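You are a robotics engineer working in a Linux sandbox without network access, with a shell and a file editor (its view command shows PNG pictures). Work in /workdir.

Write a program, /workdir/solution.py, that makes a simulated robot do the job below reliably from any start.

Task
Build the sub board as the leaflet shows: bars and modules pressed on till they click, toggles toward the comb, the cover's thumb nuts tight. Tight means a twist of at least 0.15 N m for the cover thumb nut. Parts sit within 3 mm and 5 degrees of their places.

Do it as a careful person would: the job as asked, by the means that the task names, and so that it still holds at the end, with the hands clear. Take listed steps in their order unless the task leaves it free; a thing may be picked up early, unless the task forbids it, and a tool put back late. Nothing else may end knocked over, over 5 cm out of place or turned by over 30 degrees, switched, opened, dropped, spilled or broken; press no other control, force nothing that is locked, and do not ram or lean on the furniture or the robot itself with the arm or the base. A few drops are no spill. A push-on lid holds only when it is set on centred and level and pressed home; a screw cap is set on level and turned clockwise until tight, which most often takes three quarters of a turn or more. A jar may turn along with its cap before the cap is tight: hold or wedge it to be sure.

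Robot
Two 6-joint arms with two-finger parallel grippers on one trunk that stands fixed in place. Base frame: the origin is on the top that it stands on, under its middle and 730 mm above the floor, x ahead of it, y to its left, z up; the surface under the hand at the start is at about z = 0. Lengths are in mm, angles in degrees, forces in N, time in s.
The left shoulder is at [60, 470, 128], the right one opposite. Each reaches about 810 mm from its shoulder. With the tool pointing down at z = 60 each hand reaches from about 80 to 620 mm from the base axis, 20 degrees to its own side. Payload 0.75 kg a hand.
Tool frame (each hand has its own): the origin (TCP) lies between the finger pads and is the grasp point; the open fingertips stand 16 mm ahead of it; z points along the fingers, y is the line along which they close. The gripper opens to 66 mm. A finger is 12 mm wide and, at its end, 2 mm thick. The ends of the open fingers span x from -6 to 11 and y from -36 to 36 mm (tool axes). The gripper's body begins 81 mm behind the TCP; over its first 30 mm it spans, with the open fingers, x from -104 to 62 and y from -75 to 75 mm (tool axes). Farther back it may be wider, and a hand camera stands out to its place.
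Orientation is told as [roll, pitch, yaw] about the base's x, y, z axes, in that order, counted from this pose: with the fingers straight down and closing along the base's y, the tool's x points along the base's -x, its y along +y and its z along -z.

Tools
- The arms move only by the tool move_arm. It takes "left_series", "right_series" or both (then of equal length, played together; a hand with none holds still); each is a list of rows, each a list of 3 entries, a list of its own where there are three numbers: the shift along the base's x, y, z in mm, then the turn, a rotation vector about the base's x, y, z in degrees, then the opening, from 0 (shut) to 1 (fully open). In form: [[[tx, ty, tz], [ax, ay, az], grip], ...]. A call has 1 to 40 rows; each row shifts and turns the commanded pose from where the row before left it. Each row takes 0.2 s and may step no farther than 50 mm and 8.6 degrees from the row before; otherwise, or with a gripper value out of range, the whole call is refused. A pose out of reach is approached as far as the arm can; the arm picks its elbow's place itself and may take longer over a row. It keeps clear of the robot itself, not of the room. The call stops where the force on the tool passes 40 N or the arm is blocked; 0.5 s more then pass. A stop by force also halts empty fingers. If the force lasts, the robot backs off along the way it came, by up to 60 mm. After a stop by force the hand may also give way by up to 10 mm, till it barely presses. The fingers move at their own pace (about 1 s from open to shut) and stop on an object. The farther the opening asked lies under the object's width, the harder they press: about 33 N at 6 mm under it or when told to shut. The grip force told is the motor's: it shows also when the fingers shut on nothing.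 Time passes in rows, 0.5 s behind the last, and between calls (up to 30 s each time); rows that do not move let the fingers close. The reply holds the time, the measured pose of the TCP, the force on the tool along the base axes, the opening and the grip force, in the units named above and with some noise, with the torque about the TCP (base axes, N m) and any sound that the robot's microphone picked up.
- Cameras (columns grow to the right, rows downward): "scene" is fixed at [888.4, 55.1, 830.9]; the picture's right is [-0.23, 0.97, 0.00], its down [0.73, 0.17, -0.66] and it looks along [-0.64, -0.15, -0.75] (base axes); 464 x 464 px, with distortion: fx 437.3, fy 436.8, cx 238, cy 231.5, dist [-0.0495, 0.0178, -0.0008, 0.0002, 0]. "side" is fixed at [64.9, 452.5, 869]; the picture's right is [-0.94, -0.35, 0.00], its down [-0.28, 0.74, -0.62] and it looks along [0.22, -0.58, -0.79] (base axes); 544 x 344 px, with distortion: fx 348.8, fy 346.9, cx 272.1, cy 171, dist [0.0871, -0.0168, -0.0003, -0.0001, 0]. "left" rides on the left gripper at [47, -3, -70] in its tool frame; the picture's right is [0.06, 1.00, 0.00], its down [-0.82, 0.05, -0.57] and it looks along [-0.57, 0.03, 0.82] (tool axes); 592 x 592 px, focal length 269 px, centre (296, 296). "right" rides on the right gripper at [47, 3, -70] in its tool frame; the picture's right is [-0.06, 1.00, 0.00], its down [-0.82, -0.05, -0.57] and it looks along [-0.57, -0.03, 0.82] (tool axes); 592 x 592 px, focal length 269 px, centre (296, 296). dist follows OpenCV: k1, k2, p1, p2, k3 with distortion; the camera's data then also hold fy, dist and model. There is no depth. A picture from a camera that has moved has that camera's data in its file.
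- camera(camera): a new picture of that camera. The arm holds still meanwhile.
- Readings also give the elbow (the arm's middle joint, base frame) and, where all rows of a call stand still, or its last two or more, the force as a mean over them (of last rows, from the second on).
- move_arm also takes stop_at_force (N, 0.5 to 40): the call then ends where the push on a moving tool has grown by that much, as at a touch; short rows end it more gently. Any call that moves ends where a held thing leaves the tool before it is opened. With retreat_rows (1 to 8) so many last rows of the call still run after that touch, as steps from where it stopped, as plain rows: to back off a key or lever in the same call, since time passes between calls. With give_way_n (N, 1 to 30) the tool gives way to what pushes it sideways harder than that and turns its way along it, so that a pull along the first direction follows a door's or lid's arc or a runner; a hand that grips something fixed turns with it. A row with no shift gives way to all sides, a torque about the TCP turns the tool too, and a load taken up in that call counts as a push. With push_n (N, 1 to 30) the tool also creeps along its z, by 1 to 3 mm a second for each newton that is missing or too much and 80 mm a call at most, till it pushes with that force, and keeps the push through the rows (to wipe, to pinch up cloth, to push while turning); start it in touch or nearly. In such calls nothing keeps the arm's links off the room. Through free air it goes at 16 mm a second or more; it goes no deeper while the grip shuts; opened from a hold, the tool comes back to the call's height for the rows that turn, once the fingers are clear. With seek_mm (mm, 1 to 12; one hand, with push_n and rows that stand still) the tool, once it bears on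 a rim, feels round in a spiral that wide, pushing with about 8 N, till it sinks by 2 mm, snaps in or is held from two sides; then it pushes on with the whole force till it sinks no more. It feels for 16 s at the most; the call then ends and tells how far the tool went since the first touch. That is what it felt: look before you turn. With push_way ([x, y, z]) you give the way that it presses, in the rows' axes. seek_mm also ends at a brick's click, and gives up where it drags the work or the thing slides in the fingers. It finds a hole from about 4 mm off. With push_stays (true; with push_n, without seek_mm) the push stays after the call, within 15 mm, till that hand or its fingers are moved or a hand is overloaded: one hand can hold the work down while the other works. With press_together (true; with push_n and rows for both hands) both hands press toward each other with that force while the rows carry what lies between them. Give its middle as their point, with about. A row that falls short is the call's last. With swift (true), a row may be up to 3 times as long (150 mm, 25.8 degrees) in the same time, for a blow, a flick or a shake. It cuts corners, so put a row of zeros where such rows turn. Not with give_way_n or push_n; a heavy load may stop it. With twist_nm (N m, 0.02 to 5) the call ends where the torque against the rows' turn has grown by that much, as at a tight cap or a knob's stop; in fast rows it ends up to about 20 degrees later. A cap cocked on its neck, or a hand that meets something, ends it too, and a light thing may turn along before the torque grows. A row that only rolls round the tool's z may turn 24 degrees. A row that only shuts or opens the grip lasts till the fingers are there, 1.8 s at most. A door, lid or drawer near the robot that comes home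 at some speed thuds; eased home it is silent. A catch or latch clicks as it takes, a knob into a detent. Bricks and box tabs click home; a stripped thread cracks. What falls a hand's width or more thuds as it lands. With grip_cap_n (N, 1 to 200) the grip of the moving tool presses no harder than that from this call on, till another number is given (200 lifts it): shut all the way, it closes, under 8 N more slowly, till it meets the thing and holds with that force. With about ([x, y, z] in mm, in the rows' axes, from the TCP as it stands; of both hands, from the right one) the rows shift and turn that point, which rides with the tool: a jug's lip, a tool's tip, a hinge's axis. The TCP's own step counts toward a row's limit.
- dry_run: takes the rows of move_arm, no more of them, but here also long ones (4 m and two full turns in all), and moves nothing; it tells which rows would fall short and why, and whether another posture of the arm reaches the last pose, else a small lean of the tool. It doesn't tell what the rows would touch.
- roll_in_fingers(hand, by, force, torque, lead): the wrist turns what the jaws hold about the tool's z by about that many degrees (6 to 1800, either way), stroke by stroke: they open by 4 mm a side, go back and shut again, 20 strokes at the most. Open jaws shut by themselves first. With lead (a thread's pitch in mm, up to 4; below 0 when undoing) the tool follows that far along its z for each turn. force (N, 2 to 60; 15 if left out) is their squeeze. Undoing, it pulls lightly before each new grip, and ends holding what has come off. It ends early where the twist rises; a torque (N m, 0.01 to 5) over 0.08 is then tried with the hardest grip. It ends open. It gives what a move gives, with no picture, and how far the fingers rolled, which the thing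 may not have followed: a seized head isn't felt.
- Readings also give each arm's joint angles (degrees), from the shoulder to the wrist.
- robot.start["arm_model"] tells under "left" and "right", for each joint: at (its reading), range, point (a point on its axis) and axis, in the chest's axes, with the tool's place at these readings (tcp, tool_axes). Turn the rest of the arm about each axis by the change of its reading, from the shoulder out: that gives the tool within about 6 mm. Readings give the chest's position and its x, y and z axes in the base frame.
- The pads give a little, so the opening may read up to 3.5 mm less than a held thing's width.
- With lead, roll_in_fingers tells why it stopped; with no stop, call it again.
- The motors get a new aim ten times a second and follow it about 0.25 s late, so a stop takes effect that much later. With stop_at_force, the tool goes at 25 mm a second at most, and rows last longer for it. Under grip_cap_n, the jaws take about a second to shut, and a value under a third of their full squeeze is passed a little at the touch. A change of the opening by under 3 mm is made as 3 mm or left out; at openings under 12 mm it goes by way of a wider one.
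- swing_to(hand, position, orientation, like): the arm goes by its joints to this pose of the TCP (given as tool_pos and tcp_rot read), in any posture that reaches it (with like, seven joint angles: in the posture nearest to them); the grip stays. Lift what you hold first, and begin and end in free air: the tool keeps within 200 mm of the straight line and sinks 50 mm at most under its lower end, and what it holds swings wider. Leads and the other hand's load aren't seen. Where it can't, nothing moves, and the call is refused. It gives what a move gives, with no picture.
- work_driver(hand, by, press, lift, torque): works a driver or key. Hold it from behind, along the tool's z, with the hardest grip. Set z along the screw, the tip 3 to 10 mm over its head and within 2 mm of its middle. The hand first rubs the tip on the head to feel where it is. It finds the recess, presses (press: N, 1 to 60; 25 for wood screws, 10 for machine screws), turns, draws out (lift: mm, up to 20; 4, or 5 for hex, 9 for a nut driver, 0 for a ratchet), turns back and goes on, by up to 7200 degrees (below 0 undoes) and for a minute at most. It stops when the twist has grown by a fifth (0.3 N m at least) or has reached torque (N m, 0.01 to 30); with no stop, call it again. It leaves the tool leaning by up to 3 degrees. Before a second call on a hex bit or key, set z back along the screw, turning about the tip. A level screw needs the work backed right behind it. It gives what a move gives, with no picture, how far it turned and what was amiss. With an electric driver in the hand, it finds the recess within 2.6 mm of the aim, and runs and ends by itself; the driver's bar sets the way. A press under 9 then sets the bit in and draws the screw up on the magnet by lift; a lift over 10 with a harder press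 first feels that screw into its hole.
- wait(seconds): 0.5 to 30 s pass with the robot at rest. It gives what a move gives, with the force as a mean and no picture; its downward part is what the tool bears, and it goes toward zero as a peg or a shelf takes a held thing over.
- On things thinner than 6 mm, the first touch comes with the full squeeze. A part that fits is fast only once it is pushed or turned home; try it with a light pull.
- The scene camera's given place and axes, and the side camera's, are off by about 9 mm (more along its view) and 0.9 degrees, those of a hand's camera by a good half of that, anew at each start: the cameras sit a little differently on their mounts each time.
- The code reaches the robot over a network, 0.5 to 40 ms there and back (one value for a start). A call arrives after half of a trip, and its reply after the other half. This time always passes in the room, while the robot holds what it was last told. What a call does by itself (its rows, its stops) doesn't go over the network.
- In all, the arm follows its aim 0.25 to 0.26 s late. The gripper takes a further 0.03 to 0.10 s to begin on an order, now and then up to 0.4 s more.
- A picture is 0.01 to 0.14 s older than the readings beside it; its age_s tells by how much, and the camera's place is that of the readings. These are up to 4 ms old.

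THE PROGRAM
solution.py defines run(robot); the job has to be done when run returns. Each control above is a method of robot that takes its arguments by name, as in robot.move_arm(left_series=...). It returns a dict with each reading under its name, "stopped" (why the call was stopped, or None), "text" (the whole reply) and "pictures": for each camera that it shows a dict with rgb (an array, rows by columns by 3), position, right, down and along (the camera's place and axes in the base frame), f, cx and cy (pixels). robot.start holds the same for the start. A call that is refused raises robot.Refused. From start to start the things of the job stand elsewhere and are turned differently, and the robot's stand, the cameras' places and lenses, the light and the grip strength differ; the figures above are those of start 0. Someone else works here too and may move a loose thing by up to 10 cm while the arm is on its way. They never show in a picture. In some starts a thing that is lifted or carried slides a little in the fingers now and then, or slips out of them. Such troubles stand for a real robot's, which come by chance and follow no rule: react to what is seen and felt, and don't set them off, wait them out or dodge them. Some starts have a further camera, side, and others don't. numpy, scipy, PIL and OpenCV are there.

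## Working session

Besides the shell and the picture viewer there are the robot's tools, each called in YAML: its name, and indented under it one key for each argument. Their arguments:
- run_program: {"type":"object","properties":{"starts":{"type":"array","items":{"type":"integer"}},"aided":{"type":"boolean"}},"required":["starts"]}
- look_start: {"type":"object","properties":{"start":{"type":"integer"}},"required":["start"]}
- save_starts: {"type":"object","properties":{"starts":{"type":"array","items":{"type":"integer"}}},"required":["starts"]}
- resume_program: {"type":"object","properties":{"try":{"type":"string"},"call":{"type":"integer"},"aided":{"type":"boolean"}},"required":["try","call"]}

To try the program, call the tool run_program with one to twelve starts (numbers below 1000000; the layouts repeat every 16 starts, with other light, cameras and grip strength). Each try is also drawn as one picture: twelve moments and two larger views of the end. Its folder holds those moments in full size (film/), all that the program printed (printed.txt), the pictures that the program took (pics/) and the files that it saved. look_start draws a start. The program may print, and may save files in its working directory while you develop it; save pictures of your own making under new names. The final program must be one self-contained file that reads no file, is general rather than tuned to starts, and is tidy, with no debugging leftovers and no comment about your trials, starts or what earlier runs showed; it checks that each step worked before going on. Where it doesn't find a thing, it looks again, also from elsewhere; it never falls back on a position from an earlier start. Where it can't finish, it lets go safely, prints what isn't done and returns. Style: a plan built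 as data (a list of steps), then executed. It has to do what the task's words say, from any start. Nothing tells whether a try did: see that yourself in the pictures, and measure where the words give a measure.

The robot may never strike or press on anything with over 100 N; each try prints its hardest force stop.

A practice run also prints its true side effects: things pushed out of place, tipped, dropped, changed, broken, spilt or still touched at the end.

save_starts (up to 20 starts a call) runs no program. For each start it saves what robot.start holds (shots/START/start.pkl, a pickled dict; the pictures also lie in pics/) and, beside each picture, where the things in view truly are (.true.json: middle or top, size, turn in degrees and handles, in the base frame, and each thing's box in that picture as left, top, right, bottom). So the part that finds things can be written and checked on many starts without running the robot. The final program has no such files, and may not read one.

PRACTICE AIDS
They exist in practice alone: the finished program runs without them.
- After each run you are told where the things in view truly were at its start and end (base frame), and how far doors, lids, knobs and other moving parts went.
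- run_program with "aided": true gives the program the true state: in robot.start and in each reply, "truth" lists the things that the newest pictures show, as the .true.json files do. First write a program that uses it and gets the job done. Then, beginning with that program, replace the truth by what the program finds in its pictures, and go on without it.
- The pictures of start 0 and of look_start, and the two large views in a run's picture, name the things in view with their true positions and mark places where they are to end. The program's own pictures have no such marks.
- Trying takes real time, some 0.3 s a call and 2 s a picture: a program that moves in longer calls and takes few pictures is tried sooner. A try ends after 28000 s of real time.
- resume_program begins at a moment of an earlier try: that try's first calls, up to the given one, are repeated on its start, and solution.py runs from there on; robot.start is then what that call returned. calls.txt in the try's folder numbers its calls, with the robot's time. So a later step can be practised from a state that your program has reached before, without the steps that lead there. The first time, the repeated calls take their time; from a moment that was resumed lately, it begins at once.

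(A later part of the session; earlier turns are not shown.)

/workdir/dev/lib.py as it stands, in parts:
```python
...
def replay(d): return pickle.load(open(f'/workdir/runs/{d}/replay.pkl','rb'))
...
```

```bash
cd /workdir; ls runs/015_start0 runs/015_start3; sed 's/np.float[0-9]*//g; s/  */ /g' runs/015_start0/log.txt | grep -v '  bear\| bear' | cut -c1-220 | head -330 | tail -330 | grep -v 'in hand\|examine' | head -220
```

```text
runs/015_start0:
calls.txt
cmds.pkl
film
film.png
log.txt
pics
printed.txt
replay.pkl
solution.py
states.pkl
views.pkl

runs/015_start3:
calls.txt
cmds.pkl
film
film.png
log.txt
pics
printed.txt
replay.pkl
solution.py
states.pkl
views.pkl
[21] LEG cable entry 1 right (0, 0, 15) True [376.6 -38. 24. ] 0.02
[28] descent [ 0.66 -0.12 1.58 0.03 -0.31 0.12] [0.1 0.3 3.8]
[29] grip 9.90 11 [ 0.76 -0.12 1.68 0.03 -0.31 0.12] [-0.1 -0. -0.1 -0. -0. -0. ]
[37] lined up 2 [ 0.03 0.33 -0.23 0.05 -0.01 0.27]
[38] sunk [ -0.28 -0.61 -19.12 0.03 0.19 -0.31] [-1.9 -2.1 1.4]
[39] lowered [ -0.91 -1.06 -17.5 -1.05 0.56 0.23] [-2.7 -4.7 23.9]
[40] by vision [ 0.58 1.04 17.46 0.91 -0.62 0.01]
[49] lined up 6 [ 0.2 1.43 1.48 0.19 -0.05 0.16]
[50] sunk [ -3.07 0.27 -23.05 -0.22 0.34 -0.12] [1.7 3.3 8.8]
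[54] by vision [ 2.76 0. 23.22 0.18 0.02 -0.62]
[58] lined up 2 [ 0.25 0.37 -1.07 -0.1 -0.05 -0.12]
[59] sunk [ -0.54 2.05 -21.24 -0.08 0.25 0.4 ] [-0.6 -1.7 1.6]
[68] by vision [-0.79 -0.89 -0.94 -0.14 0.17 -0.02]
[73] RESULT cable entry 1 0.77 [-0.44 -1.02 1.97 0.69 -0.35 -0.06] [([376.0, -39.0, 35.0], 90.0, 0)]
[73] CHECKPOINT cable entry
[73] LEG cable entry 2 right (0, 0, 15) True [376.6 -93. 26.8] 0.13
[80] descent [ 1.05 0.31 0.61 0.09 0.12 -0.12] [1.2 0.7 3.3]
[81] grip 9.90 11 [ 1.28 0.4 1.11 0.11 0.03 -0.12] [-0.2 -0.09 -0.49 -0.02 0.1 -0. ]
[94] lined up 6 [-0.1 0.58 2.54 0.03 -0.03 0.06]
[95] sunk [ -0.39 0.15 -17.83 -0.27 0.17 -0.02] [2.2 2.1 3.5]
[96] lowered [-0.04 -0.13 -0.84 -0.25 0.08 0.02] [1.1 1.5 3.5]
[99] by vision [-0.35 0.01 -0.28 0.53 0.01 0.19]
[104] RESULT cable entry 2 0.70 [-0.18 -0.03 0.85 0.53 -1.2 0.13] [([376.0, -93.0, 38.0], 90.0, 1), ([376.0, -39.0, 35.0], 90.0, 0)]
[104] CHECKPOINT cable entry
[104] LEG cable entry 0 right (0, 0, 15) True [ 376.6 -148. 24. ] 0.04
[111] descent [-0.6 -0.18 0.13 0.16 -0.09 0.03] [0.7 1.3 3.5]
[112] grip 9.90 11 [-0.5 0.02 0.33 0.16 -0.09 0.03] [-0.1 -0.2 -0.2 -0. -0. -0. ]
[122] lined up 4 [-0.45 0.42 -1.2 0.01 0.11 -0.04]
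[123] sunk [ -0.1 -1.36 -22.35 -0.39 0.41 -0.01] [-7.3 -7.2 8.6]
[125] by vision [ 0.18 1.35 22.36 -0.94 -0.22 0.08]
[130] lined up 3 [-0.19 0.32 1.47 0.09 0.19 0.02]
[131] sunk [ -0.44 -0.85 -21.62 -0.21 0.08 -0.08] [ 0.1 0.9 12.6]
[132] by vision [ 0.39 1.32 20.11 1.18 -0.18 0.11]
[138] lined up 4 [-0.57 0.25 -2.49 -0.16 -0.01 0.04]
[139] sunk [ 0.59 0.23 -18.56 0.05 0.21 -0.13] [2. 1.7 4.4]
[140] lowered [ 0.51 0.51 0.2 -0.03 0.32 -0.08] [1. 1.6 3.6]
[143] by vision [-0.54 -0.3 -0.95 0.53 0.18 0.18]
[148] RESULT cable entry 0 0.63 [-0.74 -0.72 1.41 0.57 0.24 0.1 ] [([376.0, -149.0, 35.0], -90.0, 0), ([376.0, -93.0, 38.0], 90.0, 1), ([376.0, -39.0, 35.0], 90.0, 0)]
[148] CHECKPOINT cable entry
[148] LEG earth bar right (-2, 20, 13) False [ 106.9 -240. 6.8] 14.88
[155] descent [-1.34 0.95 0.95 0.03 -0.01 -0.05] [0.1 1.2 2.4]
[157] grip 24.90 26 [ 1.24 -0.31 0.16 0.22 0.25 0.24] [-0.09 -0.02 1.28 0.04 -0.22 -0.13]
[163] set down [ 1.24 -1.05 1.43 -0.21 -0.11 0.01] [-0.7 -1.7 14.6]
[166] LEG earth bar left (-2, 0, 13) False [120. 213.1 34.7] 45.00
[167] travel left -611.90 [ 117.14 -181.81 81.3 ]
[169] travel left -624.79 [ 119.9 -233.99 48.35]
[174] descent [-0.32 -1.06 0.38 -0.33 -0.11 -0.27] [0. 6.3 4.2]
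[175] grip 24.90 26 [-4.24 -1.39 0.3 -0.34 0.17 -0.55] [ 3.81 0.33 0.08 0.01 -0.28 0.28]
[177] travel left -667.39 [109.14 200.43 72.05]
[181] set down [ 40.2 197.29 -235.88 30.27 -22.85 -21.61] [ -1. -11. 3.7]
[182] set down [ 38.39 194.64 -234.9 30.09 -22.58 -21.7 ] [-0.8 -8.9 3.3]
[183] set down [ 38.29 194.54 -235.1 30.09 -22.58 -21.7 ] [-1.2 -6.9 0.8]
[185] SAID ['heard: thud']
[186] LEG earth bar left (0, 0, 13) False [ 120. -240. -0.] 45.00
[187] travel left -567.15 [104.72 209.97 127.5 ]
[190] travel left -647.21 [120. 190.55 70.71]
[192] local search None
[196] seek earth bar 120.00 200.00 True
[196] LEG earth bar right (-2, 0, 13) False [ 106.9 -240. 6.8] 5.86
[200] travel right -532.58 [137.69 -5.79 48.92]
[205] descent [ 1.75 -0.39 -2.03 0.18 0.1 -0.17] [ 0.5 -0.6 2.4]
[207] grip 24.90 26 [-0.45 -0.86 -0.38 -0.29 -0.18 -0.16] [-0.21 -0.09 -0.19 -0.02 0.14 0. ]
[209] travel right -543.17 [ 119.68 -237.42 49.5 ]
[213] set down [ 0.39 -0.14 1.24 -0.1 0.12 -0.03] [ 0.2 0.6 12.4]
[216] LEG earth bar left (-2, 0, 13) False [120. 213.1 34.7] 45.00
[217] travel left -614.40 [ 117.16 -181.81 81.3 ]
[219] travel left -620.42 [ 119.9 -233.99 48.35]
[224] descent [-0.8 -0.68 -0.98 -0.13 -0.16 -0.33] [-0.4 6. 2. ]
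[225] grip 24.90 26 [ 0.96 -0.18 -0.05 0.06 -0.17 0. ] [-1.69 -0.46 -0.96 -0.19 0. -0.33]
[227] travel left -670.37 [109.11 200.44 71.57]
[231] set down [ 47.54 206.61 -227.19 30.82 -25.13 -21.97] [ -2.1 -11.5 4.9]
[232] set down [ 47.54 206.51 -227.19 30.82 -25.13 -21.96] [ -1.8 -11.7 3.8]
[233] set down [ 47.54 206.41 -227.3 30.82 -25.13 -21.97] [ -1.8 -10.7 3.2]
[235] SAID ['heard: thud']
[236] LEG earth bar left (0, 0, 13) False [ 120. -240. 0.] 45.00
[237] travel left -569.23 [104.74 209.97 127.5 ]
[240] travel left -638.65 [120. 190.55 70.71]
[242] local search None
[246] seek earth bar 120.00 200.00 True
[246] LEG earth bar right (-2, 0, 13) False [ 133.1 -240. 6.8] 2.41
[255] descent [ 1.03 0.12 1.59 0.19 0.06 -0.11] [-0.6 -0.2 3.9]
[256] grip 24.90 26 [ 0.65 0.01 2.01 0.14 0.28 -0.1 ] [ 0.32 0.09 -0.42 0.05 -0.22 -0.01]
[262] set down [-0.62 -1.43 1.54 -0.06 -0.33 -0.06] [ 0.6 -0.8 9.5]
[265] LEG earth bar left (-2, 0, 13) False [133.1 200. 34.7] 45.00
[266] travel left -614.43 [ 117.17 -181.81 81.3 ]
[268] travel left -630.51 [ 120.1 -233.99 48.35]
[273] descent [-0. 0.92 -1.57 0.19 0.19 0.05] [ 0.7 -1.5 3.4]
[274] grip 24.90 26 [-0.02 1.37 -1.49 0.39 0.19 0.07] [ 0.03 -0.41 -0.12 -0.2 -0. -0.02]
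[276] travel left -686.83 [119.8 187.91 70.63]
[280] set down [-0.09 -1.49 0.7 -0.34 -0.09 -0.12] [ 0.9 -0.3 14.9]
[283] LEG earth bar left (0, 0, 13) False [ 120. -240. -0.] 45.00
[284] travel left -593.48 [122.57 171. 124.68]
[286] travel left -497.16 [110.55 200. 70.71]
[291] descent [ 1.01 -0.31 0.53 -0.16 -0.17 0.2 ] [-1.9 -0.8 4. ]
[292] grip 13.00 14 [ 0.87 -0.39 1.62 -0.1 -0.09 0.49] [ 0.13 0.15 -1.11 -0.06 -0.08 -0.29]
[294] travel left -693.26 [ 119.6 -237.78 51.72]
[298] set down [ 29.12 -278.9 -259.23 -41.33 53.08 46.91] [ 3.5 12.6 -3.2]
[299] set down [ 28.78 -277.46 -258.83 -41.02 52.98 46.91] [ 3.2 9. -1.1]
[300] set down [ 28.78 -277.36 -258.83 -41.02 52.98 46.91] [ 3.5 8.1 -0.4]
[302] SAID ['heard: thud']
[303] LEG earth bar right (0, 0, 13) True [348. -50. 18.9] 0.00
[303] travel left -538.72 [260. 400. 260.]
[310] local search ((0.52782387), (0.6802611349424447), array([ 151.43, -104.48, 4.54]))
[310] LEG earth bar right (-2, 20, 13) False [ 133.1 -240. 6.8] 15.17
[317] descent [ 0.77 -1.72 -1.76 -0.23 -0.1 -0.02] [0.2 1.2 4.6]
[321] grip 24.90 26 [-1.02 1.63 2.01 0.49 -0.15 0.37] [ 2.98 -1.77 -1.53 -0.39 0.24 -1.3 ]
[327] set down [ 0.14 -0.83 2.53 -0.11 0.1 0.27] [ 1.1 2.5 11.6]
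[330] LEG earth bar left (-2, 0, 13) False [133.1 200. 34.7] 45.00
[332] travel left -614.47 [ 117.17 -181.81 81.3 ]
[334] travel left -633.15 [ 120.1 -233.99 48.35]
[339] descent [ 0.86 -1.26 -0.45 0.21 0.12 0.36] [0.5 6.1 4.5]
[340] grip 24.90 26 [ 3.73 -0.68 -0.54 0.23 0.06 0.33] [-2.87 -0.58 0.09 -0.02 0.05 0.04]
[342] travel left -692.85 [119.84 188.87 72.31]
[346] set down [ 0.57 -0.24 1.07 -0.14 -0.13 0.16] [-0.4 -1.5 12.5]
[349] LEG earth bar left (0, 0, 13) False [ 120. -240. -0.] 45.00
[350] travel left -598.09 [122.57 171. 124.68]
[352] travel left -496.80 [110.55 200. 70.71]
[357] descent [ 0.2 -1.2 0.28 -0.2 -0.02 0.04] [-0.6 -0.7 2.3]
[358] grip 12.80 14 [ 0.01 -1.05 0.35 -0.12 0.08 0.12] [ 0.16 -0.13 -0.09 -0.07 -0.1 -0.07]
[360] travel left -657.62 [ 119.88 -235.24 52.51]
[364] set down [-0.15 1.7 -2.01 0.22 -0.04 0.13] [-1. 7.6 1.8]
[365] set down [ 0.84 1.46 -0.1 0.24 -0.31 0.04] [0.1 5.9 4.6]
[368] LEG earth bar right (0, 0, 13) True [348. -50. 18.9] 0.00
[377] descent [ 0.79 -0.07 -0.3 0.34 0.17 -0.11] [1.9 1.3 3.6]
[378] grip 12.80 14 [ 1.43 -0.35 0.91 0.15 0.06 -0.01] [-0.61 0.22 -1.21 0.19 0.1 -0.1 ]
[386] lined up 2 [-0.42 -0.22 -0.33 0.05 -0.03 -0.04]
[387] sunk [ 0. -1.3 -1.78 -0.24 0.18 -0.02] [0.8 2.1 2.1]
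[394] by vision [ 0.28 1.08 -0.23 1.71 0.16 0.23]
[399] RESULT earth bar 0.67 [ 0.02 0.49 -0.74 0.06 -0.04 0.24] [([348.0, -51.0, 32.0], -90.0, 0)]
[399] CHECKPOINT earth bar
[399] LEG neutral bar right (2, 20, 13) False [ 120. -253.1 34.7] 29.85
[406] descent [-0.73 -0.24 -1.08 -0.01 0.22 0.01] [0.9 1.3 3.3]
[407] grip 24.90 26 [-0.71 -0.26 -0.57 -0.03 0.12 -0.09] [ 0. 0.01 -0.5 0.02 0.1 0.1 ]
[409] travel right -570.66 [ 104.66 -240.57 87.21]
[413] set down [-0.82 0.63 -1.18 0.17 0.41 -0.19] [-2.5 -1.2 12.6]
[414] set down [-1.29 0.14 -1.16 0.19 0.72 -0.51] [-3.8 -2.7 19.6]
[415] set down [-1.78 0.07 -0.85 -0.1 1.41 -0.54] [-5.2 -5. 28.3]
[418] LEG neutral bar right (0, 0, 13) False [ 120. -160. 0.] 45.00
[426] descent [-0.37 0.97 0.03 0.15 0.13 -0.17] [-0.6 2.3 3. ]
[427] grip 12.80 14 [-0.34 1.48 0.61 0.25 0.07 -0.1 ] [-0.01 -0.48 -0.6 -0.1 0.07 -0.07]
[433] set down [-0.43 -0.03 0.39 -0.13 0.23 0.11] [-0.9 -1. 5.3]
[436] LEG neutral bar right (0, 0, 13) True [ 348. -136. 18.9] 0.00
[444] descent [-0.58 0.77 -1.33 0.05 0.08 0.29] [1.1 1.9 3.3]
[445] grip 12.80 14 [-0.29 0.5 -0.31 -0.15 0.07 0.29] [-0.29 0.21 -1.02 0.2 0. -0. ]
[452] lined up 1 [ 0.24 -0.2 -2.73 -0.19 0.12 0.15]
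[453] sunk [ 0.13 -1.99 -1.49 -0.29 0.33 -0.14] [1.8 3.5 5.9]
[459] by vision [-0.1 1.15 -0.79 1.69 0.18 0.03]
[464] RESULT neutral bar 0.71 [-0.47 1.06 -0.77 1.91 1.26 0.26] [([348.0, -137.0, 32.0], 90.0, 0)]
[464] CHECKPOINT neutral bar
[464] LEG main switch left (32, 0, 24.65) False [120. 279.5 17.75] 15.06
[473] descent [ 0.05 0.11 -0.01 -0.13 0.21 -0.22] [ 1.7 -0.6 2.5]
[474] grip 49.10 49.30 [-0.05 0.21 0.19 -0.13 0.21 -0.22] [ 0.1 -0.1 -0.2 -0. 0. -0. ]
[478] NOT LOCATED
[480] set down [-0.82 0.12 0.48 -0.36 0.35 0.18] [-3.1 5.7 24.8]
[483] LEG main switch right (0, -0.0, 62) False [ 120. -240. 0.] 45.00
[491] descent [ 0.49 0.76 1.65 0.01 0.02 -0.02] [-0.2 -0.5 2.8]
[492] grip 44.40 45 [ 0.65 0.99 2.48 0.14 -0.18 0.27] [-0.19 -0.21 -0.81 -0.12 0.2 -0.3 ]
[494] travel right -722.36 [ 113.71 -236.22 99.19]
[498] set down [-0.37 -0.77 -0.57 0.01 0.3 -0.15] [-5.5 0.8 14.1]
[501] LEG main switch right (0, -0.0, 62) True [288. -21. 21.] 0.00
[508] descent [ 0.57 -0.13 0.67 -0. 0.18 0.07] [-0.2 0.7 3.9]
[509] grip 44.40 45 [ 1.01 0.3 2.23 0.24 -0.19 -0.13] [-0.34 -0.36 -1.56 -0.25 0.37 0.2 ]
[520] lined up 4 [ 0.19 0.04 1.13 -0.04 -0.05 0.2 ]
[521] sunk [ 0.11 -1.79 -6.52 -0.55 0.24 0.12] [-0.8 -0.4 10.2]
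[526] by vision [ 0.01 -0.69 0.66 -1.6 -0.03 0.14]
[531] RESULT main switch 0.76 [-0.07 -0.8 0.79 -1.59 -0.14 0.2 ] [([288.0, -21.0, 61.0], -90.0, 2)]
[531] CHECKPOINT main switch
[531] LEG earth leakage breaker left (0, -0.0, 62) False [120. -80. 0.] 0.08
[539] descent [-0.55 -0.15 0.48 -0.24 -0.06 0.07] [ 0.7 -1.1 3.5]
[540] grip 44.40 45 [-0.15 -0.8 1.95 -0.33 -0.06 0.09] [-0.39 0.62 -1.47 0.1 0. -0.01]
[542] travel left -9.58 [123.66 -80.08 100.84]
[546] set down [ 0.84 0.55 -0.15 0.17 -0.07 0.03] [ 0.1 -11.1 12. ]
[549] LEG earth leakage breaker right (0, -0.0, 62) True [288. -57. 21.] 0.00
[552] travel right -466.25 [122.5 -80. 103. ]
[558] descent [ 0.92 0.9 1.36 -0. 0.21 0.07] [0.9 1.8 2.5]
[559] grip 44.40 45 [ 1.02 0.8 1.46 -0.02 0.21 -0.33] [-0.1 0.1 -0.1 0.01 0. 0.4 ]
[573] lined up 6 [-0.04 0.76 1.56 0.15 -0.04 0.1 ]
[574] sunk [ 0.09 -0.12 -4.71 -0.06 0.16 -0.18] [ 1. 0.7 10.2]
[580] by vision [ 0.11 -0.2 1.01 -0.25 -0.05 -0.02]
[585] RESULT earth leakage breaker 0.73 [ 0.02 -0.17 0.62 -0.45 0. -0.03] [([288.0, -57.0, 61.0], -90.0, 0)]
[585] CHECKPOINT earth leakage breaker
[585] LEG twenty five amp breaker left (0, -1.0, 62) False [120. -80. 0.] 0.10
[593] descent [-0.01 -0.69 -0.25 -0.06 0. -0.4 ] [ 0.4 -1. 2.7]
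[594] grip 44.20 45 [ 0.09 -0.69 -0.15 -0.06 0. -0.4 ] [-0.1 0. -0.1 -0. -0. -0. ]
[596] travel left -12.74 [122.54 -80.06 103.1 ]
[600] set down [ 0.86 -0.2 -0.34 0.16 -0.12 0.01] [ 0.1 -1.4 8.4]
[603] LEG twenty five amp breaker right (0, -1.0, 62) True [288. -84. 21.] 0.00
[606] travel right -466.36 [123.5 -80. 103. ]
[612] descent [ 0.04 -1.27 0.05 0.11 0.14 0.02] [1.1 2.1 3.6]
[613] grip 44.20 45 [-0.35 -0.58 1.37 0.11 0.14 0.02] [ 0.39 -0.68 -1.32 0. -0. -0. ]
[626] lined up 6 [-0.24 0.71 0.32 -0.16 -0.15 -0.06]
[627] sunk [-1.37 0.73 -5.23 -0.06 0.25 0.16] [-0.7 -2.2 9.4]
[634] by vision [-0.12 -0.17 0.68 -0.29 0.27 -0.14]
[639] RESULT twenty five amp breaker 0.76 [-0.04 0.4 0.48 0.2 0.27 0.07] [([288.0, -84.0, 61.0], -90.0, 0)]
[639] CHECKPOINT twenty five amp breaker
[639] LEG first twenty amp breaker left (0, -1.0, 62) False [120. -80. 0.] 0.16
[647] descent [ 0.55 0.62 -0. -0.11 -0.13 -0.12] [0.7 0.5 1.7]
[648] grip 44.20 45 [ 0.55 0.62 0.4 -0.1 -0.12 -0.31] [-0.01 0. -0.4 -0.01 -0.01 0.19]
[650] travel left -10.40 [124.18 -80. 102.72]
[654] set down [-0.9 1.13 -0.25 0.43 -0.04 0.03] [-1.1 2.7 3.6]
[657] LEG first twenty amp breaker right (0, -1.0, 62) True [ 288. -102. 21.] 0.00
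[660] travel right -466.32 [123.5 -80. 103. ]
[666] descent [-0.69 -0.78 -1.48 -0.05 0.42 -0.33] [0.5 1.6 3.4]
[667] grip 44.20 45 [-0.05 -0.26 -0.19 0.06 0.32 -0.33] [-0.61 -0.48 -1.29 -0.1 0.1 -0. ]
[681] lined up 6 [ 0.15 0.56 2.22 0.23 -0.02 0.03]
[682] sunk [-0.42 0.51 -4.37 -0.17 -0.03 0.04] [ 1.8 1.2 10.6]
[688] by vision [ 0.12 -0.06 0.92 -0.05 0.04 -0.12]
[693] RESULT first twenty amp breaker 0.79 [-0.01 0.3 0.52 0.45 0.05 0.03] [([288.0, -102.0, 61.0], -90.0, 1)]
[693] CHECKPOINT twenty amp breaker
[693] LEG second twenty amp breaker left (0, -1.0, 62) False [120. -80. 0.] 0.07
[701] descent [ 0.1 1.32 0.46 -0.23 -0.43 -0.09] [ 0.5 -0.9 3. ]
[704] grip 44.20 45 [-0.38 -0.93 1.3 -0.14 -0.07 0.13] [ 0.3 0.31 -0.08 0.11 0.11 -0.1 ]
[706] travel left -14.48 [122.73 -80.13 101.63]
[710] set down [ 0.68 1.45 -1.7 0.34 -0.33 0.09] [-0.2 -1.3 1.9]
[711] set down [ 0.38 1.53 -0.3 0.34 -0.33 0.01] [ 0.5 -6. 6.3]
[714] LEG second twenty amp breaker right (0, -1.0, 62) True [ 288. -120. 21.] 0.00
[717] travel right -466.24 [123.5 -80. 103. ]
[723] descent [-0.57 -1.71 -0.94 -0.02 -0.19 -0.02] [-1. 1. 3.5]
[726] grip 44.20 45 [ 0.23 -0.21 0.39 -0.03 0.12 -0.21] [-0. -0.2 0.1 0. 0. 0. ]
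```

View /workdir/runs/015_start0/film.png

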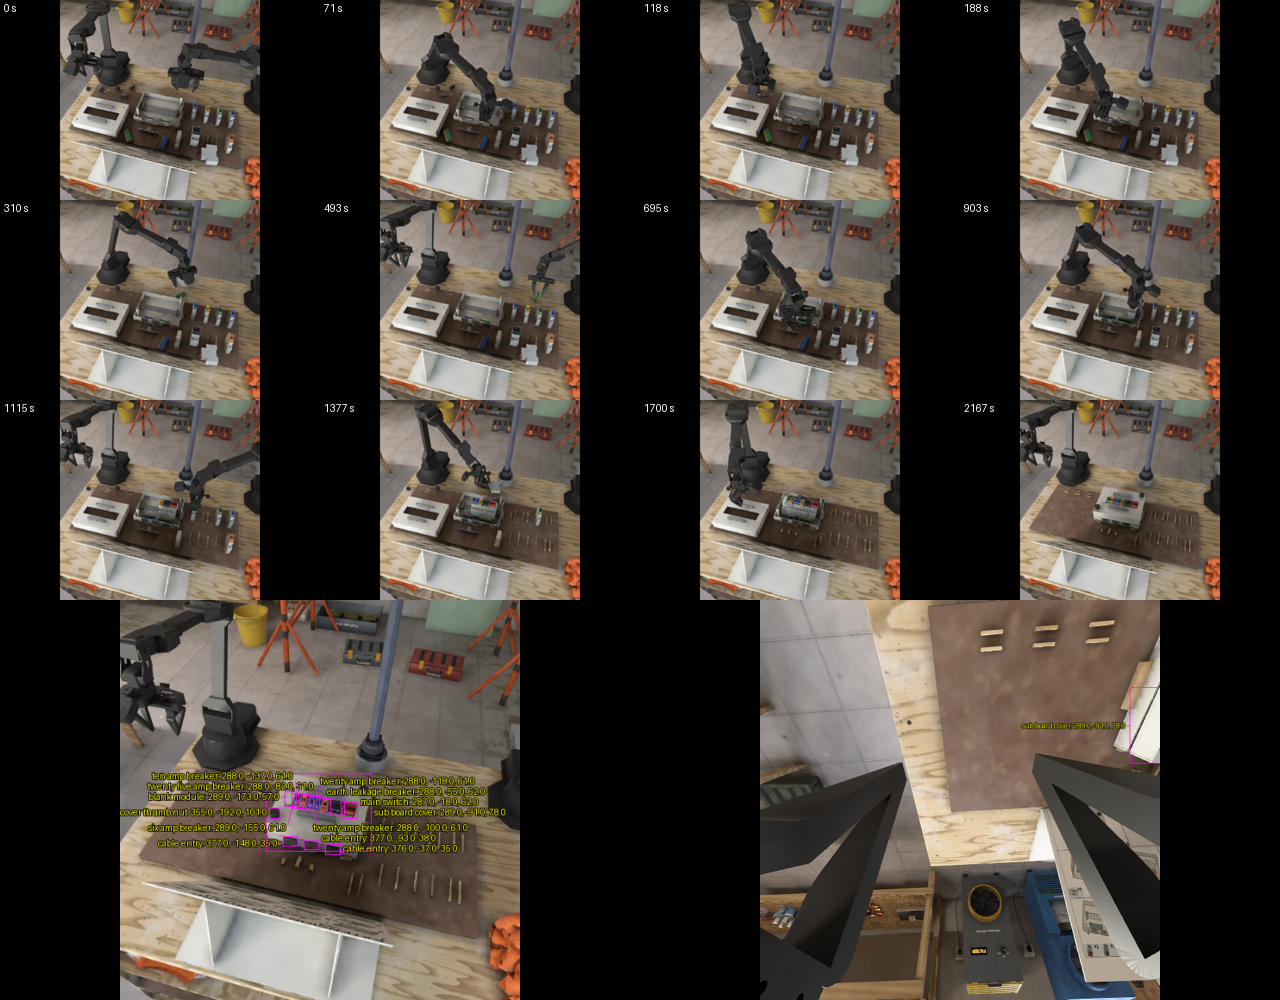

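```bash
cd /workdir
sed 's/np.float[0-9]*//g; s/  */ /g' runs/015_start0/log.txt | cut -c1-260 | awk -F'[][]' '$2>=860' | grep -v 'examine' | head -200; grep -n -i 'stop' runs/015_start0/calls.txt | cut -c1-200 | head -30
```

```text
[860] bear [-0.35 -0.87 -1.72 -0.1 -0.1 0.37] [ 0.6 -1.3 15.2] [ 0.49 1.26 0.76 -0.59 0.09 0.75] False
[861] bear [-0.25 -0.87 -1.72 -0.1 -0.1 0.37] [ 4.6 5.3 16.6] [ 0.49 1.44 1.1 -0.68 0.11 0.5 ] False
[862] bear [-0.02 -0.85 -1.6 -0.09 0.11 0.39] [ 4.7 4.7 19.4] [ 0.37 1.7 1.3 -0.55 0.3 0.01] False
[863] bear [ 0.11 -0.33 -1.3 0.01 0.01 0.48] [ 2.1 2.9 17.5] [ 0.31 1.92 1.52 -0.5 0.34 -0.48] False
[864] bear [ 0.11 -0.23 -1.2 0.01 0.01 0.48] [ 3.8 6.8 24. ] [ 0.26 2.18 1.74 -0.43 0.38 -0.95] False
[865] bear [-0.09 1.74 0.99 0.19 -0.5 0.12] [ 2.8 3.2 23.9] [ 0.6 2.26 1.79 -0.83 0.32 -0.46] True
[866] in hand ten amp breaker 0.63 99.43 [-0.75 0.21 -1.53 -1.08 -1.63 1.14] [0.11 0.28 0.23 0.49 0.23 0.26]
[866] by vision [ 0.35 -3.02 0.62 -1.82 -0.43 -1.4 ]
[871] RESULT ten amp breaker 0.82 [ 0.2 -1.3 0.84 -0.5 -1.38 -2.19] [([287.0, -139.0, 61.0], -92.0, 1)]
[871] CHECKPOINT ten amp breaker
[871] LEG six amp breaker left (0, -1.0, 62) False [120. -80. 0.] 0.10
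[881] descent [-1.19 -0.03 -0.25 0.18 -0.15 -0.13] [ 1.4 -0.1 3.3]
[882] grip 44.20 45 [-0.06 0.26 1.52 0.11 -0.02 -0.42] [-1.17 -0.31 -1.78 0.07 -0.13 0.28]
[884] in hand six amp breaker 0.78 200.32 [ 0.03 -0.15 -0.42 0.14 -0.06 0.6 ] [0.07 0.07 0.17 0.12 0.15 0.13]
[884] travel left -12.46 [121.37 -80.01 101.06]
[886] in hand six amp breaker 0.59 199.38 [-0.33 0.18 0.01 -0.12 -0.25 -0.29] [0.08 0.07 0.18 0.16 0.15 0.14]
[888] set down [ 0.16 -0.13 -0.29 0.44 0.15 0.17] [ 1.4 -0.6 1.7]
[891] LEG six amp breaker right (0, -1.0, 62) True [ 288. -156. 21.] 0.00
[894] travel right -466.57 [121.5 -80. 103. ]
[900] descent [ 2.01 -0.76 1.11 0.08 0.11 -0.17] [0.1 1.8 4.4]
[902] grip 44.20 45 [ 0.01 -0.3 -1.34 -0.41 0.1 0.12] [-0. -0.3 -0. 0. -0. -0. ]
[904] in hand six amp breaker 0.68 193.34 [ 0.14 -0.39 -0.78 0.33 -0.09 -0.05] [0.08 0.08 0.18 0.16 0.13 0.13]
[906] in hand six amp breaker 0.66 150.47 [-0.03 -0.15 -0.03 0.12 -0.03 0.07] [0.08 0.09 0.21 0.15 0.17 0.15]
[909] in hand six amp breaker 0.70 159.93 [ 0.05 -0.04 0.08 0.04 0.09 -0.05] [0.08 0.09 0.2 0.14 0.17 0.15]
[916] lined up 6 [-0.19 0.85 2.45 0.2 -0.19 -0.04]
[917] sunk [-1.15 0.46 -3.6 0. 0.01 -0.03] [ 1.1 -0.4 12.6]
[918] bear [-1.11 0.59 -2.87 -0.2 0.2 0.08] [ 0.6 -3.2 11.2] [ 0.42 0.23 0.54 0.32 -0.59 0.19] False
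[919] bear [-1.11 0.56 -2.86 -0.3 0.2 0.08] [-1.1 -4.7 16.6] [ 0.58 0.68 0.49 0.3 -0.22 0.29] False
[920] bear [-0.78 0.31 -2.38 -0.09 0.11 0.08] [-2.5 -5.8 17.5] [ 0.64 0.93 0.61 0.34 -0.06 0.28] False
[921] bear [-0.22 -0.05 -0.01 0.11 -0.08 0.08] [ 1.6 -0.3 17.5] [0.65 0.9 0.74 0.33 0.14 0.23] True
[922] in hand six amp breaker 0.68 149.33 [-0.61 0.06 -0.14 -0.08 -0.57 -0.03] [0.08 0.09 0.21 0.14 0.18 0.15]
[922] by vision [-0.02 0.45 0.11 0.5 0.19 -0.03]
[927] RESULT six amp breaker 0.73 [-0.11 0.33 0.16 0.47 0.22 -0.13] [([288.0, -156.0, 61.0], -90.0, 0)]
[927] CHECKPOINT six amp breaker
[927] LEG blank module left (0, -1.0, 62) False [ 120. -160. 0.] 29.92
[935] descent [-0.64 -1.97 0.59 -0.06 -0.02 -0.13] [ 1. -0.5 3.2]
[937] grip 43.80 45 [ 0.49 0.26 0.65 0.14 -0.43 -0.17] [-0.19 -0.19 0.19 0. 0.08 -0.05]
[939] in hand blank module 0.79 156.96 [ 0.16 0.5 0.24 -0.32 0.58 0.32] [0.08 0.14 0.13 0.22 0.17 0.19]
[941] in hand blank module 0.56 160.84 [-0.06 0.13 -0.03 -0.12 0.23 -0.07] [0.08 0.14 0.12 0.24 0.16 0.2 ]
[943] set down [-0.6 -0.35 0.43 0.03 0.06 0.23] [-0.6 4.1 4.9]
[946] LEG blank module right (0, -1.0, 62) True [ 288. -174. 21.] 0.00
[954] descent [ 0.97 0.6 -0.4 -0.07 -0.41 0.08] [0.9 1.8 4. ]
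[955] grip 43.80 45 [ 1.17 0.59 0.1 -0.07 -0.41 0.08] [-0.2 0.01 -0.5 -0. -0. -0. ]
[957] in hand blank module 0.79 113.51 [-0.26 -0.89 0.47 0.6 0.25 0.02] [0.12 0.11 0.26 0.18 0.29 0.17]
[959] in hand blank module 0.65 69.92 [ 0.15 -0.08 0.2 0.1 0.38 0.01] [0.11 0.14 0.33 0.23 0.3 0.19]
[962] in hand blank module 0.74 58.83 [ 0.04 0.04 -0.45 -0.01 0.05 0. ] [0.11 0.14 0.37 0.22 0.3 0.19]
[966] lined up 4 [-0.1 -0.43 1.58 0.01 0.11 -0.06]
[967] sunk [ -0.64 -0.64 -14.2 -0.09 0.21 -0.04] [0.1 0.8 3.6]
[968] lowered [-1.29 -0.39 -2.36 -0.17 0.32 0.09] [ 1.5 0.7 15.4]
[969] bear [-0.83 -0.1 -2.16 -0.37 0.22 0.09] [ 3. 3.2 16.3] [-0. 0.45 0.28 0.14 -0.01 -0.24] False
[970] bear [-0.64 -0.17 -1.87 -0.27 0.22 0.09] [ 0.7 0.4 14.1] [ 0.03 0.79 0.31 0.16 0.34 -0.28] False
[971] bear [-0.38 -0.23 -0.29 -0.07 0.03 -0.02] [ 0.7 0.5 12.4] [ 0.05 0.87 0.4 0.13 0.61 -0.21] False
[972] bear [-0.15 -0.29 1.29 0.14 -0.07 -0.02] [ 0.2 0.2 14.5] [ 0.02 0.86 0.63 0.17 0.68 -0.24] True
[973] in hand blank module 0.72 49.75 [-0.25 0.04 -0.35 -0.03 -0.27 0. ] [0.11 0.14 0.39 0.25 0.31 0.2 ]
[973] by vision [-0. 0.29 -0.46 0.08 0.11 0.03]
[978] RESULT blank module 0.65 [-0.09 0.22 -0.63 0.05 0.1 0.06] [([288.0, -174.0, 57.0], -90.0, 1)]
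[978] CHECKPOINT blank module
[978] LEG comb busbar right (-12, 0, 18.5) True [ 253.5 -111. 60.7] 0.07
[985] descent [-0.6 -0.59 -1.19 -0.1 0.24 -0.14] [2.5 1.2 2.8]
[986] grip 18.70 20 [-0.5 -0.31 0.11 0.21 0.24 -0.13] [-0.1 -0.2 -1.3 -0.3 -0.01 -0.01]
[988] in hand comb busbar 0.73 50.22 [ 0.18 0.06 -0.26 -0.44 0.05 0.04] [0.19 0.12 0.39 0.45 0.68 0.21]
[990] in hand comb busbar 0.62 44.74 [ 0.24 -0.12 0.02 -0.21 1.53 -0.12] [0.2 0.13 0.44 0.35 0.58 0.19]
[992] in hand comb busbar 0.63 43.44 [-0.55 -0.08 1.37 0.12 -1.17 -0.24] [0.23 0.12 0.48 0.39 0.66 0.22]
[998] lined up 6 [-0.11 -0.72 1.26 -0.08 0.08 -0.07]
[999] sunk [-0.3 -0.82 -5.53 -0.08 0.08 -0.16] [0.7 2.6 3.9]
[1000] lowered [-0.1 -0.91 -1.01 -0.28 0.08 -0.25] [ 0.4 1.1 10.1]
[1001] bear [-0.01 -0.71 -0.59 -0.28 0.18 -0.24] [ 0.4 -0.1 10.1] [-0.06 0.2 0.46 -0.22 -0.01 0.68] False
[1002] bear [ 0.09 -0.58 -0.69 -0.17 0.18 -0.14] [ 1.9 3.6 13.7] [-0.14 0.54 0.59 -0.13 0.17 0.66] False
[1003] in hand comb busbar 0.60 41.05 [-0.49 -0. -0.04 -0.07 -1.12 0.14] [0.24 0.14 0.42 0.41 0.92 0.25]
[1003] by vision [ 0.44 0.67 0.76 0.26 -1.29 0.01]
[1008] RESULT comb busbar 0.48 [ 0.17 0.99 -1.97 1.1 -0.78 -0.7 ] [([243.0, -110.0, 73.0], -90.0, 6)]
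[1008] CHECKPOINT comb busbar
[1008] LEG sub board cover right (-46, 0, 49.5) True [288. -93. 47.5] 0.11
[1015] descent [ 0.24 -0.58 0.05 0.16 -0.23 0.05] [0.7 1.2 3.8]
[1016] grip 11.40 10 [ 0.63 -0.58 1.15 0.16 -0.23 0.06] [-0.4 0. -1.1 -0. -0. -0. ]
[1018] in hand sub board cover 0.51 181.91 [-0.74 -0.56 -0.39 0.96 -0.19 0.21] [0.06 0.16 0.09 0.08 0.1 0.1 ]
[1020] in hand sub board cover 0.52 181.08 [ 0.6 -0.07 -0.01 -0.16 -0.15 -0.15] [0.05 0.16 0.08 0.08 0.09 0.09]
[1022] in hand sub board cover 0.56 184.31 [-0.63 0.02 -0.02 0.03 0.22 0.03] [0.05 0.15 0.08 0.08 0.09 0.09]
[1023] lined up 1 [-0.4 0.19 -1.1 0.22 -0.13 0.22]
[1024] sunk [ 1.04 -0.48 -5.64 0.24 -0.34 -0.15] [1. 1.6 1.1]
[1025] lowered [-0.03 -0.19 -1.09 0.05 -0.15 -0.03] [0.2 0.7 6.4]
[1026] bear [-0.11 -0.42 -0.01 0.06 0.05 -0.02] [ 2.3 4.3 13.2] [ 0.03 -0.28 0.6 -0.18 -0.49 0.18] False
[1027] in hand sub board cover 0.73 115.85 [-1.93 -0.72 -1. 1.43 -2.6 0.21] [0.06 0.16 0.09 0.09 0.1 0.11]
[1027] by vision [ 1.08 2.43 1.46 2.49 -1.49 -0.2 ]
[1032] RESULT sub board cover 0.67 [ 0.37 1.59 1.71 1.85 -0.19 -0.47] [([288.0, -91.0, 78.0], -90.0, 2)]
[1032] CHECKPOINT sub board cover
[1032] LEG cover thumb nut 0 right (0, 0, 10.5) True [222. 7. 90.] 0.04
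[1039] descent [ 0.21 0.8 -12.18 0.18 -0.41 0.05] [0.7 0.6 3.9]
[1040] LEG cover thumb nut 0 right (0, 0, 10.5) True [222. 7. 90.] 0.08
[1049] descent [ 1. 1.48 -19.03 0.13 -1.31 -0.12] [ 1.3 -0.7 4.8]
[1050] LEG cover thumb nut 0 right (0, 0, 10.5) True [222. 7. 90.] 3.20
[1059] descent [-0.33 0.91 -0.74 0.16 -0.18 0.42] [-0.6 1.5 3.9]
[1060] grip 23.80 25 [ 0.17 1.2 -0.24 0.16 -0.18 0.42] [-0.5 -0.3 -0.5 -0. -0. -0. ]
[1062] in hand cover thumb nut 0 0.73 46.43 [-0.04 -0.05 -1.39 0.32 -0.86 0. ] [0.18 0.19 0.43 0.89 1.01 1. ]
[1064] in hand cover thumb nut 0 0.80 43.55 [-0.38 -0.01 0.24 -0.02 -2.18 -0. ] [0.22 0.11 0.4 0.48 0.96 0.5 ]
[1066] in hand cover thumb nut 0 0.84 45.58 [-0.06 0.03 -0.08 -0.02 -0.4 -0. ] [0.2 0.11 0.39 0.48 0.95 0.5 ]
[1067] lined up 1 [-0.14 0.28 -1.51 -0.16 0.07 -0.02]
[1068] sunk [ 0.28 1.05 -7.04 0.07 -0.12 0.47] [ 2.1 2.3 13.1]
[1069] in hand cover thumb nut 0 0.81 48.33 [ 0.07 0.02 -0.07 0. 0.01 0. ] [0.19 0.1 0.38 0.47 0.94 0.5 ]
[1069] by vision [-0.43 -1.12 7.31 -0.04 0.15 -0.47]
[1070] roll [221.81 5.56 112.02] ['stops so far: 10, the hardest at 48 N', 'fingers rolled: 156.0', 'strokes: 5', 'stopped: the arm has no room for the strokes']
[1073] RESULT cover thumb nut 0 0.75 [ 0.11 -0.43 2.3 -0.5 -0.91 -0.01] []
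[1073] CHECKPOINT cover thumb nut
[1073] LEG cover thumb nut 1 right (0, 0, 10.5) False [ 430. -488.2 27.5] 30.01
[1081] descent [ 0.84 -0.97 -0.18 -0.07 -0.01 -0.47] [ 1.9 -2. 8.7]
[1082] grip 23.80 25 [-0.02 -2.25 -0.01 -0.34 0.09 -0.32] [ 0.82 1.2 -0.19 0.27 -0.1 -0.14]
[1084] in hand cover thumb nut 1 0.77 66.20 [ 0.22 0.02 0.45 0.1 -0.37 0.06] [0.12 0.12 0.41 1.14 1.18 1. ]
[1086] in hand cover thumb nut 1 0.79 49.70 [ 0.12 0.02 -0.2 0.01 -0.48 0.01] [0.12 0.54 0.15 1.24 0.5 0.81]
[1088] set down [ 0.21 -0.89 -2.35 -0.34 0.48 -0.13] [-0.9 -1.3 10.7]
[1089] set down [-0.98 -0.48 -2.27 -0.79 0.4 -0.41] [-13.1 2.2 15.7]
[1090] set down [-1.09 -0.43 -2.05 -1.19 0.71 -0.2 ] [ 0.7 -2.2 18.6]
[1093] LEG cover thumb nut 1 right (0, 0, 10.5) False [ 350. -480. 14.96] 45.00
[1101] descent [ 1.22 1.46 -0.15 0.3 -0.2 0.22] [0.5 1.1 3.9]
[1103] grip 23.30 25 [ 0.08 0.92 0.96 -0.12 -0. -0.19] [ 0.61 0.17 -0.52 0.21 -0.14 0.24]
[1105] in hand cover thumb nut 1 0.73 37.51 [-0.13 0.01 -0.49 -0.02 -1.18 -0.02] [0.14 0.49 0.25 1.39 1. 0.88]
[1107] in hand cover thumb nut 1 0.75 47.62 [ 0.2 -0.03 0.07 -0.01 0.66 -0.01] [0.14 0.12 0.39 0.65 0.89 0.5 ]
[1109] set down [ 1.4 -0.1 0.18 -0.01 -0.06 -0.06] [-0.3 -2.1 11.4]
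[1112] LEG cover thumb nut 1 right (0, 0, 10.5) True [ 354. -193. 90.] 0.00
[1120] descent [ 0.65 1.14 -0.01 -0.05 -0.04 0.11] [ 1.3 -0.5 2.9]
[1121] grip 24.00 25 [ 0.79 2.22 0.8 0.16 -0.14 0.22] [-0.11 -1.02 -0.8 -0.21 0.1 -0.11]
[1123] in hand cover thumb nut 1 0.75 47.79 [-0.91 0.08 0.85 0.07 -2.89 0. ] [0.23 0.12 0.4 0.87 1.24 1. ]
[1125] in hand cover thumb nut 1 0.80 46.78 [-0.17 0.03 0.38 0.09 -0.17 0. ] [0.2 0.1 0.41 0.48 0.99 0.5 ]
[1127] in hand cover thumb nut 1 0.81 46.78 [-0.05 -0.03 0.12 0.04 -0.06 0. ] [0.2 0.1 0.41 0.48 1.01 0.5 ]
[1129] lined up 2 [-0.22 -0.18 -2.34 -0.05 0.11 -0.21]
[1130] sunk [-0.7 -1.15 -3.85 -0.27 0.03 0.02] [-0.2 -0.8 5.1]
[1131] lowered [-0.69 -0.96 -1.74 -0.28 0.23 0.02] [ 1.4 1.9 11.5]
[1132] in hand cover thumb nut 1 0.76 46.54 [ 0.1 -0.07 -0.63 0.08 -1.84 0.01] [0.21 0.11 0.4 0.48 0.99 0.5 ]
[1132] by vision [ 0.21 0.31 2.91 0.15 -2.15 -0.11]
[1133] roll [ 357.59 -190.68 114.69] ['stops so far: 10, the hardest at 48 N', 'fingers rolled: 194.0', 'strokes: 5']
[1134] roll [ 355.53 -195.12 113.25] ['stops so far: 10, the hardest at 48 N', 'fingers rolled: 370.0', 'strokes: 3']
[1135] roll [ 352.76 -189.87 110.43] ['stops so far: 10, the hardest at 48 N', 'fingers rolled: 220.0', 'strokes: 5', 'stopped: the twist at the wrist rose to the torque asked for']
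[1138] RESULT cover thumb nut 1 0.67 [-1.14 -0.18 0.45 -0.52 -0.1 0. ] [([355.0, -192.0, 101.0], 34.0, 0)]
[1138] CHECKPOINT cover thumb nut
[1140] cpu 206.15
```

```bash
cd /workdir; ls start0 start0/pics shots/0 shots/0/pics; cat shots/0/pics/000_scene.true.json | head -c 2500; echo; head -5 runs/015_start0/calls.txt; cat runs/015_start0/printed.txt | head; cd dev; python3 - <<'E'
from lib import *
R=replay('015_start0')
for i,(n,kw,r) in enumerate(R):
    if r.get('stopped'): print(i,n,r['stopped'],[l for l in r['text'].splitlines() if 'force' in l][:3])
E
```

```text
shots/0:
pics
start.pkl

shots/0/pics:
000_left.json
000_left.png
000_left.true.json
000_right.json
000_right.png
000_right.true.json
000_scene.json
000_scene.png
000_scene.true.json
000_side.json
000_side.png
000_side.true.json

start0:
pics

start0/pics:
000_left.json
000_left.png
000_right.json
000_right.png
000_scene.json
000_scene.png
000_side.json
000_side.png
{"time_s": 0.0, "things": [{"name": "comb busbar", "centre": [426.0, -113.0, 30.0], "size": [104.0, 25.0, 23.0], "yaw": -90.0, "tilt": 0, "foot_top_z": [18.0, 41.0], "box": [181, 293, 230, 313]}, {"name": "cable entry", "centre": [149.0, -305.0, 12.0], "size": [36.0, 11.0, 23.0], "yaw": -32.0, "tilt": 0, "foot_top_z": [0.0, 23.0], "box": [160, 195, 174, 210]}, {"name": "cable entry", "centre": [243.0, -320.0, 27.0], "size": [36.0, 11.0, 23.0], "yaw": 101.0, "tilt": 0, "foot_top_z": [15.0, 38.0], "box": [139, 218, 156, 227]}, {"name": "cable entry", "centre": [226.0, -472.0, 27.0], "size": [36.0, 11.0, 23.0], "yaw": -3.0, "tilt": 0, "foot_top_z": [15.0, 38.0], "box": [89, 199, 100, 215]}, {"name": "sub board cover", "centre": [408.0, -373.0, 43.0], "size": [235.0, 180.0, 55.0], "yaw": -90.0, "tilt": 0, "foot_top_z": [15.0, 70.0], "box": [27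, 223, 162, 318]}, {"name": "main switch", "centre": [484.0, 183.0, 33.0], "size": [35.0, 82.0, 80.0], "yaw": -83.0, "tilt": 90, "foot_top_z": [15.0, 50.0], "box": [322, 334, 368, 384]}, {"name": "earth leakage breaker", "centre": [408.0, 112.0, 55.0], "size": [35.0, 82.0, 80.0], "yaw": -90.0, "tilt": 0, "foot_top_z": [15.0, 95.0], "box": [300, 291, 327, 340]}, {"name": "twenty five amp breaker", "centre": [263.0, 152.0, 55.0], "size": [17.0, 82.0, 80.0], "yaw": -90.0, "tilt": 0, "foot_top_z": [15.0, 95.0], "box": [332, 244, 348, 286]}, {"name": "twenty amp breaker", "centre": [263.0, 277.0, 55.0], "size": [17.0, 82.0, 80.0], "yaw": -90.0, "tilt": 0, "foot_top_z": [15.0, 95.0], "box": [387, 255, 405, 298]}, {"name": "twenty amp breaker", "centre": [263.0, 87.0, 55.0], "size": [17.0, 82.0, 80.0], "yaw": -90.0, "tilt": 0, "foot_top_z": [15.0, 95.0], "box": [303, 238, 319, 281]}, {"name": "ten amp breaker", "centre": [408.0, 272.0, 55.0], "size": [17.0, 82.0, 80.0], "yaw": -90.0, "tilt": 0, "foot_top_z": [15.0, 95.0], "box": [383, 308, 403, 356]}, {"name": "six amp breaker", "centre": [263.0, 215.0, 55.0], "size": [17.0, 82.0, 80.0], "yaw": -90.0, "tilt": 0, "foot_top_z": [15.0, 95.0], "box": [360, 249, 376, 292]}, {"name": "blank module", "centre": [448.0, 37.0, 51.0], "size": [17.0, 82.0, 72.0], "yaw": -90.0, "tilt": 0, "foot_top_z": [15.0, 87.0], "box": [265, 302, 283, 348]}, {"name": "earth bar", "centre": [479.0, -207.0, 22.0], "size": [70.0, 14.0, 26.0], "yaw": 37.0, "tilt": 90, "foot_top_z": [15.0, 29.0], "box": [147, 298, 168, 331]}, {"name": "neutral bar", "centre": [474.0, -29.0, 22.0], "size": [70.0, 14.0, 26.0], 
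1 4.0 s swing_to
2 4.7 s swing_to
3 6.9 s move_arm
4 6.9 s camera
5 7.1 s camera
765 move_arm stopped in row 16 (left hand): the arm was blocked; the commanded pose is now the measured one ['left_ft_force: [12.7, -12.4, 4.4]', 'left_grasp_force: 0.0', 'right_ft_force: [1.9, -0.6, 1.7]']
787 move_arm stopped in row 6 (right hand): the held thing left the tool; the commanded pose is now the measured one ['left_ft_force: [1.5, -0.6, 0.6]', 'left_grasp_force: 0.0', 'right_ft_force: [0.0, 1.6, 1.5]']
824 move_arm stopped in row 7 (right hand): the force on the tool passed its limit at 48 N (the readings are from after the stop); the commanded pose is now the measured one ['left_ft_force: [0.3, -0.5, -0.2]', 'left_grasp_force: 0.0', 'right_ft_force: [0.6, 0.1, 2.2]']
826 move_arm stopped in row 10 (right hand): the force on the tool passed its limit at 45 N (the readings are from after the stop); the commanded pose is now the measured one ['left_ft_force: [0.3, -0.3, -0.4]', 'left_grasp_force: 0.0', 'right_ft_force: [-0.5, -2.1, -0.6]']
827 move_arm stopped in row 10 (right hand): the force on the tool passed its limit at 45 N (the readings are from after the stop); the commanded pose is now the measured one ['left_ft_force: [-0.3, 0.0, 0.8]', 'left_grasp_force: 0.2', 'right_ft_force: [0.9, -0.5, 2.2]']
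828 move_arm stopped in row 10 (right hand): the force on the tool passed its limit at 44 N (the readings are from after the stop); the commanded pose is now the measured one ['left_ft_force: [-0.6, -0.2, -0.9]', 'left_grasp_force: 0.1', 'right_ft_force: [-0.2, 0.4, 2.2]']
829 move_arm stopped in row 11 (right hand): the force on the tool passed its limit at 43 N (the readings are from after the stop); the commanded pose is now the measured one ['left_ft_force: [0.5, 0.1, 0.0]', 'left_grasp_force: 0.0', 'right_ft_force: [-0.2, 0.1, 3.5]']
830 move_arm stopped in row 12 (right hand): the force on the tool passed its limit at 42 N (the readings are from after the stop); the commanded pose is now the measured one ['left_ft_force: [-0.2, 0.4, 0.2]', 'left_grasp_force: 0.0', 'right_ft_force: [-0.3, 0.0, 2.3]']
831 move_arm stopped in row 12 (right hand): the force on the tool passed its limit at 41 N (the readings are from after the stop); the commanded pose is now the measured one ['left_ft_force: [-0.5, 0.5, -0.3]', 'left_grasp_force: 0.0', 'right_ft_force: [1.1, 0.7, 3.3]']
832 move_arm stopped in row 11 (right hand): the force on the tool passed its limit at 40 N (the readings are from after the stop); the commanded pose is now the measured one ['left_ft_force: [0.0, 1.0, -0.3]', 'left_grasp_force: 0.1', 'right_ft_force: [-0.4, 0.2, 3.5]']
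833 move_arm stopped in row 12 (right hand): the force on the tool passed its limit at 40 N (the readings are from after the stop); the commanded pose is now the measured one ['left_ft_force: [-0.3, -0.5, 0.4]', 'left_grasp_force: 0.1', 'right_ft_force: [0.5, -0.4, 3.5]']
1070 roll_in_fingers the arm has no room for the strokes ['left_ft_force: [0.1, 0.8, 0.7]', 'left_grasp_force: 0.1', 'right_ft_force: [1.2, 4.7, 4.1]']
1135 roll_in_fingers the twist at the wrist rose to the torque asked for ['left_ft_force: [0.0, 0.2, 1.0]', 'left_mean force: [-0.08, 0.04, -0.08]', 'left_grasp_force: 0.0']
```

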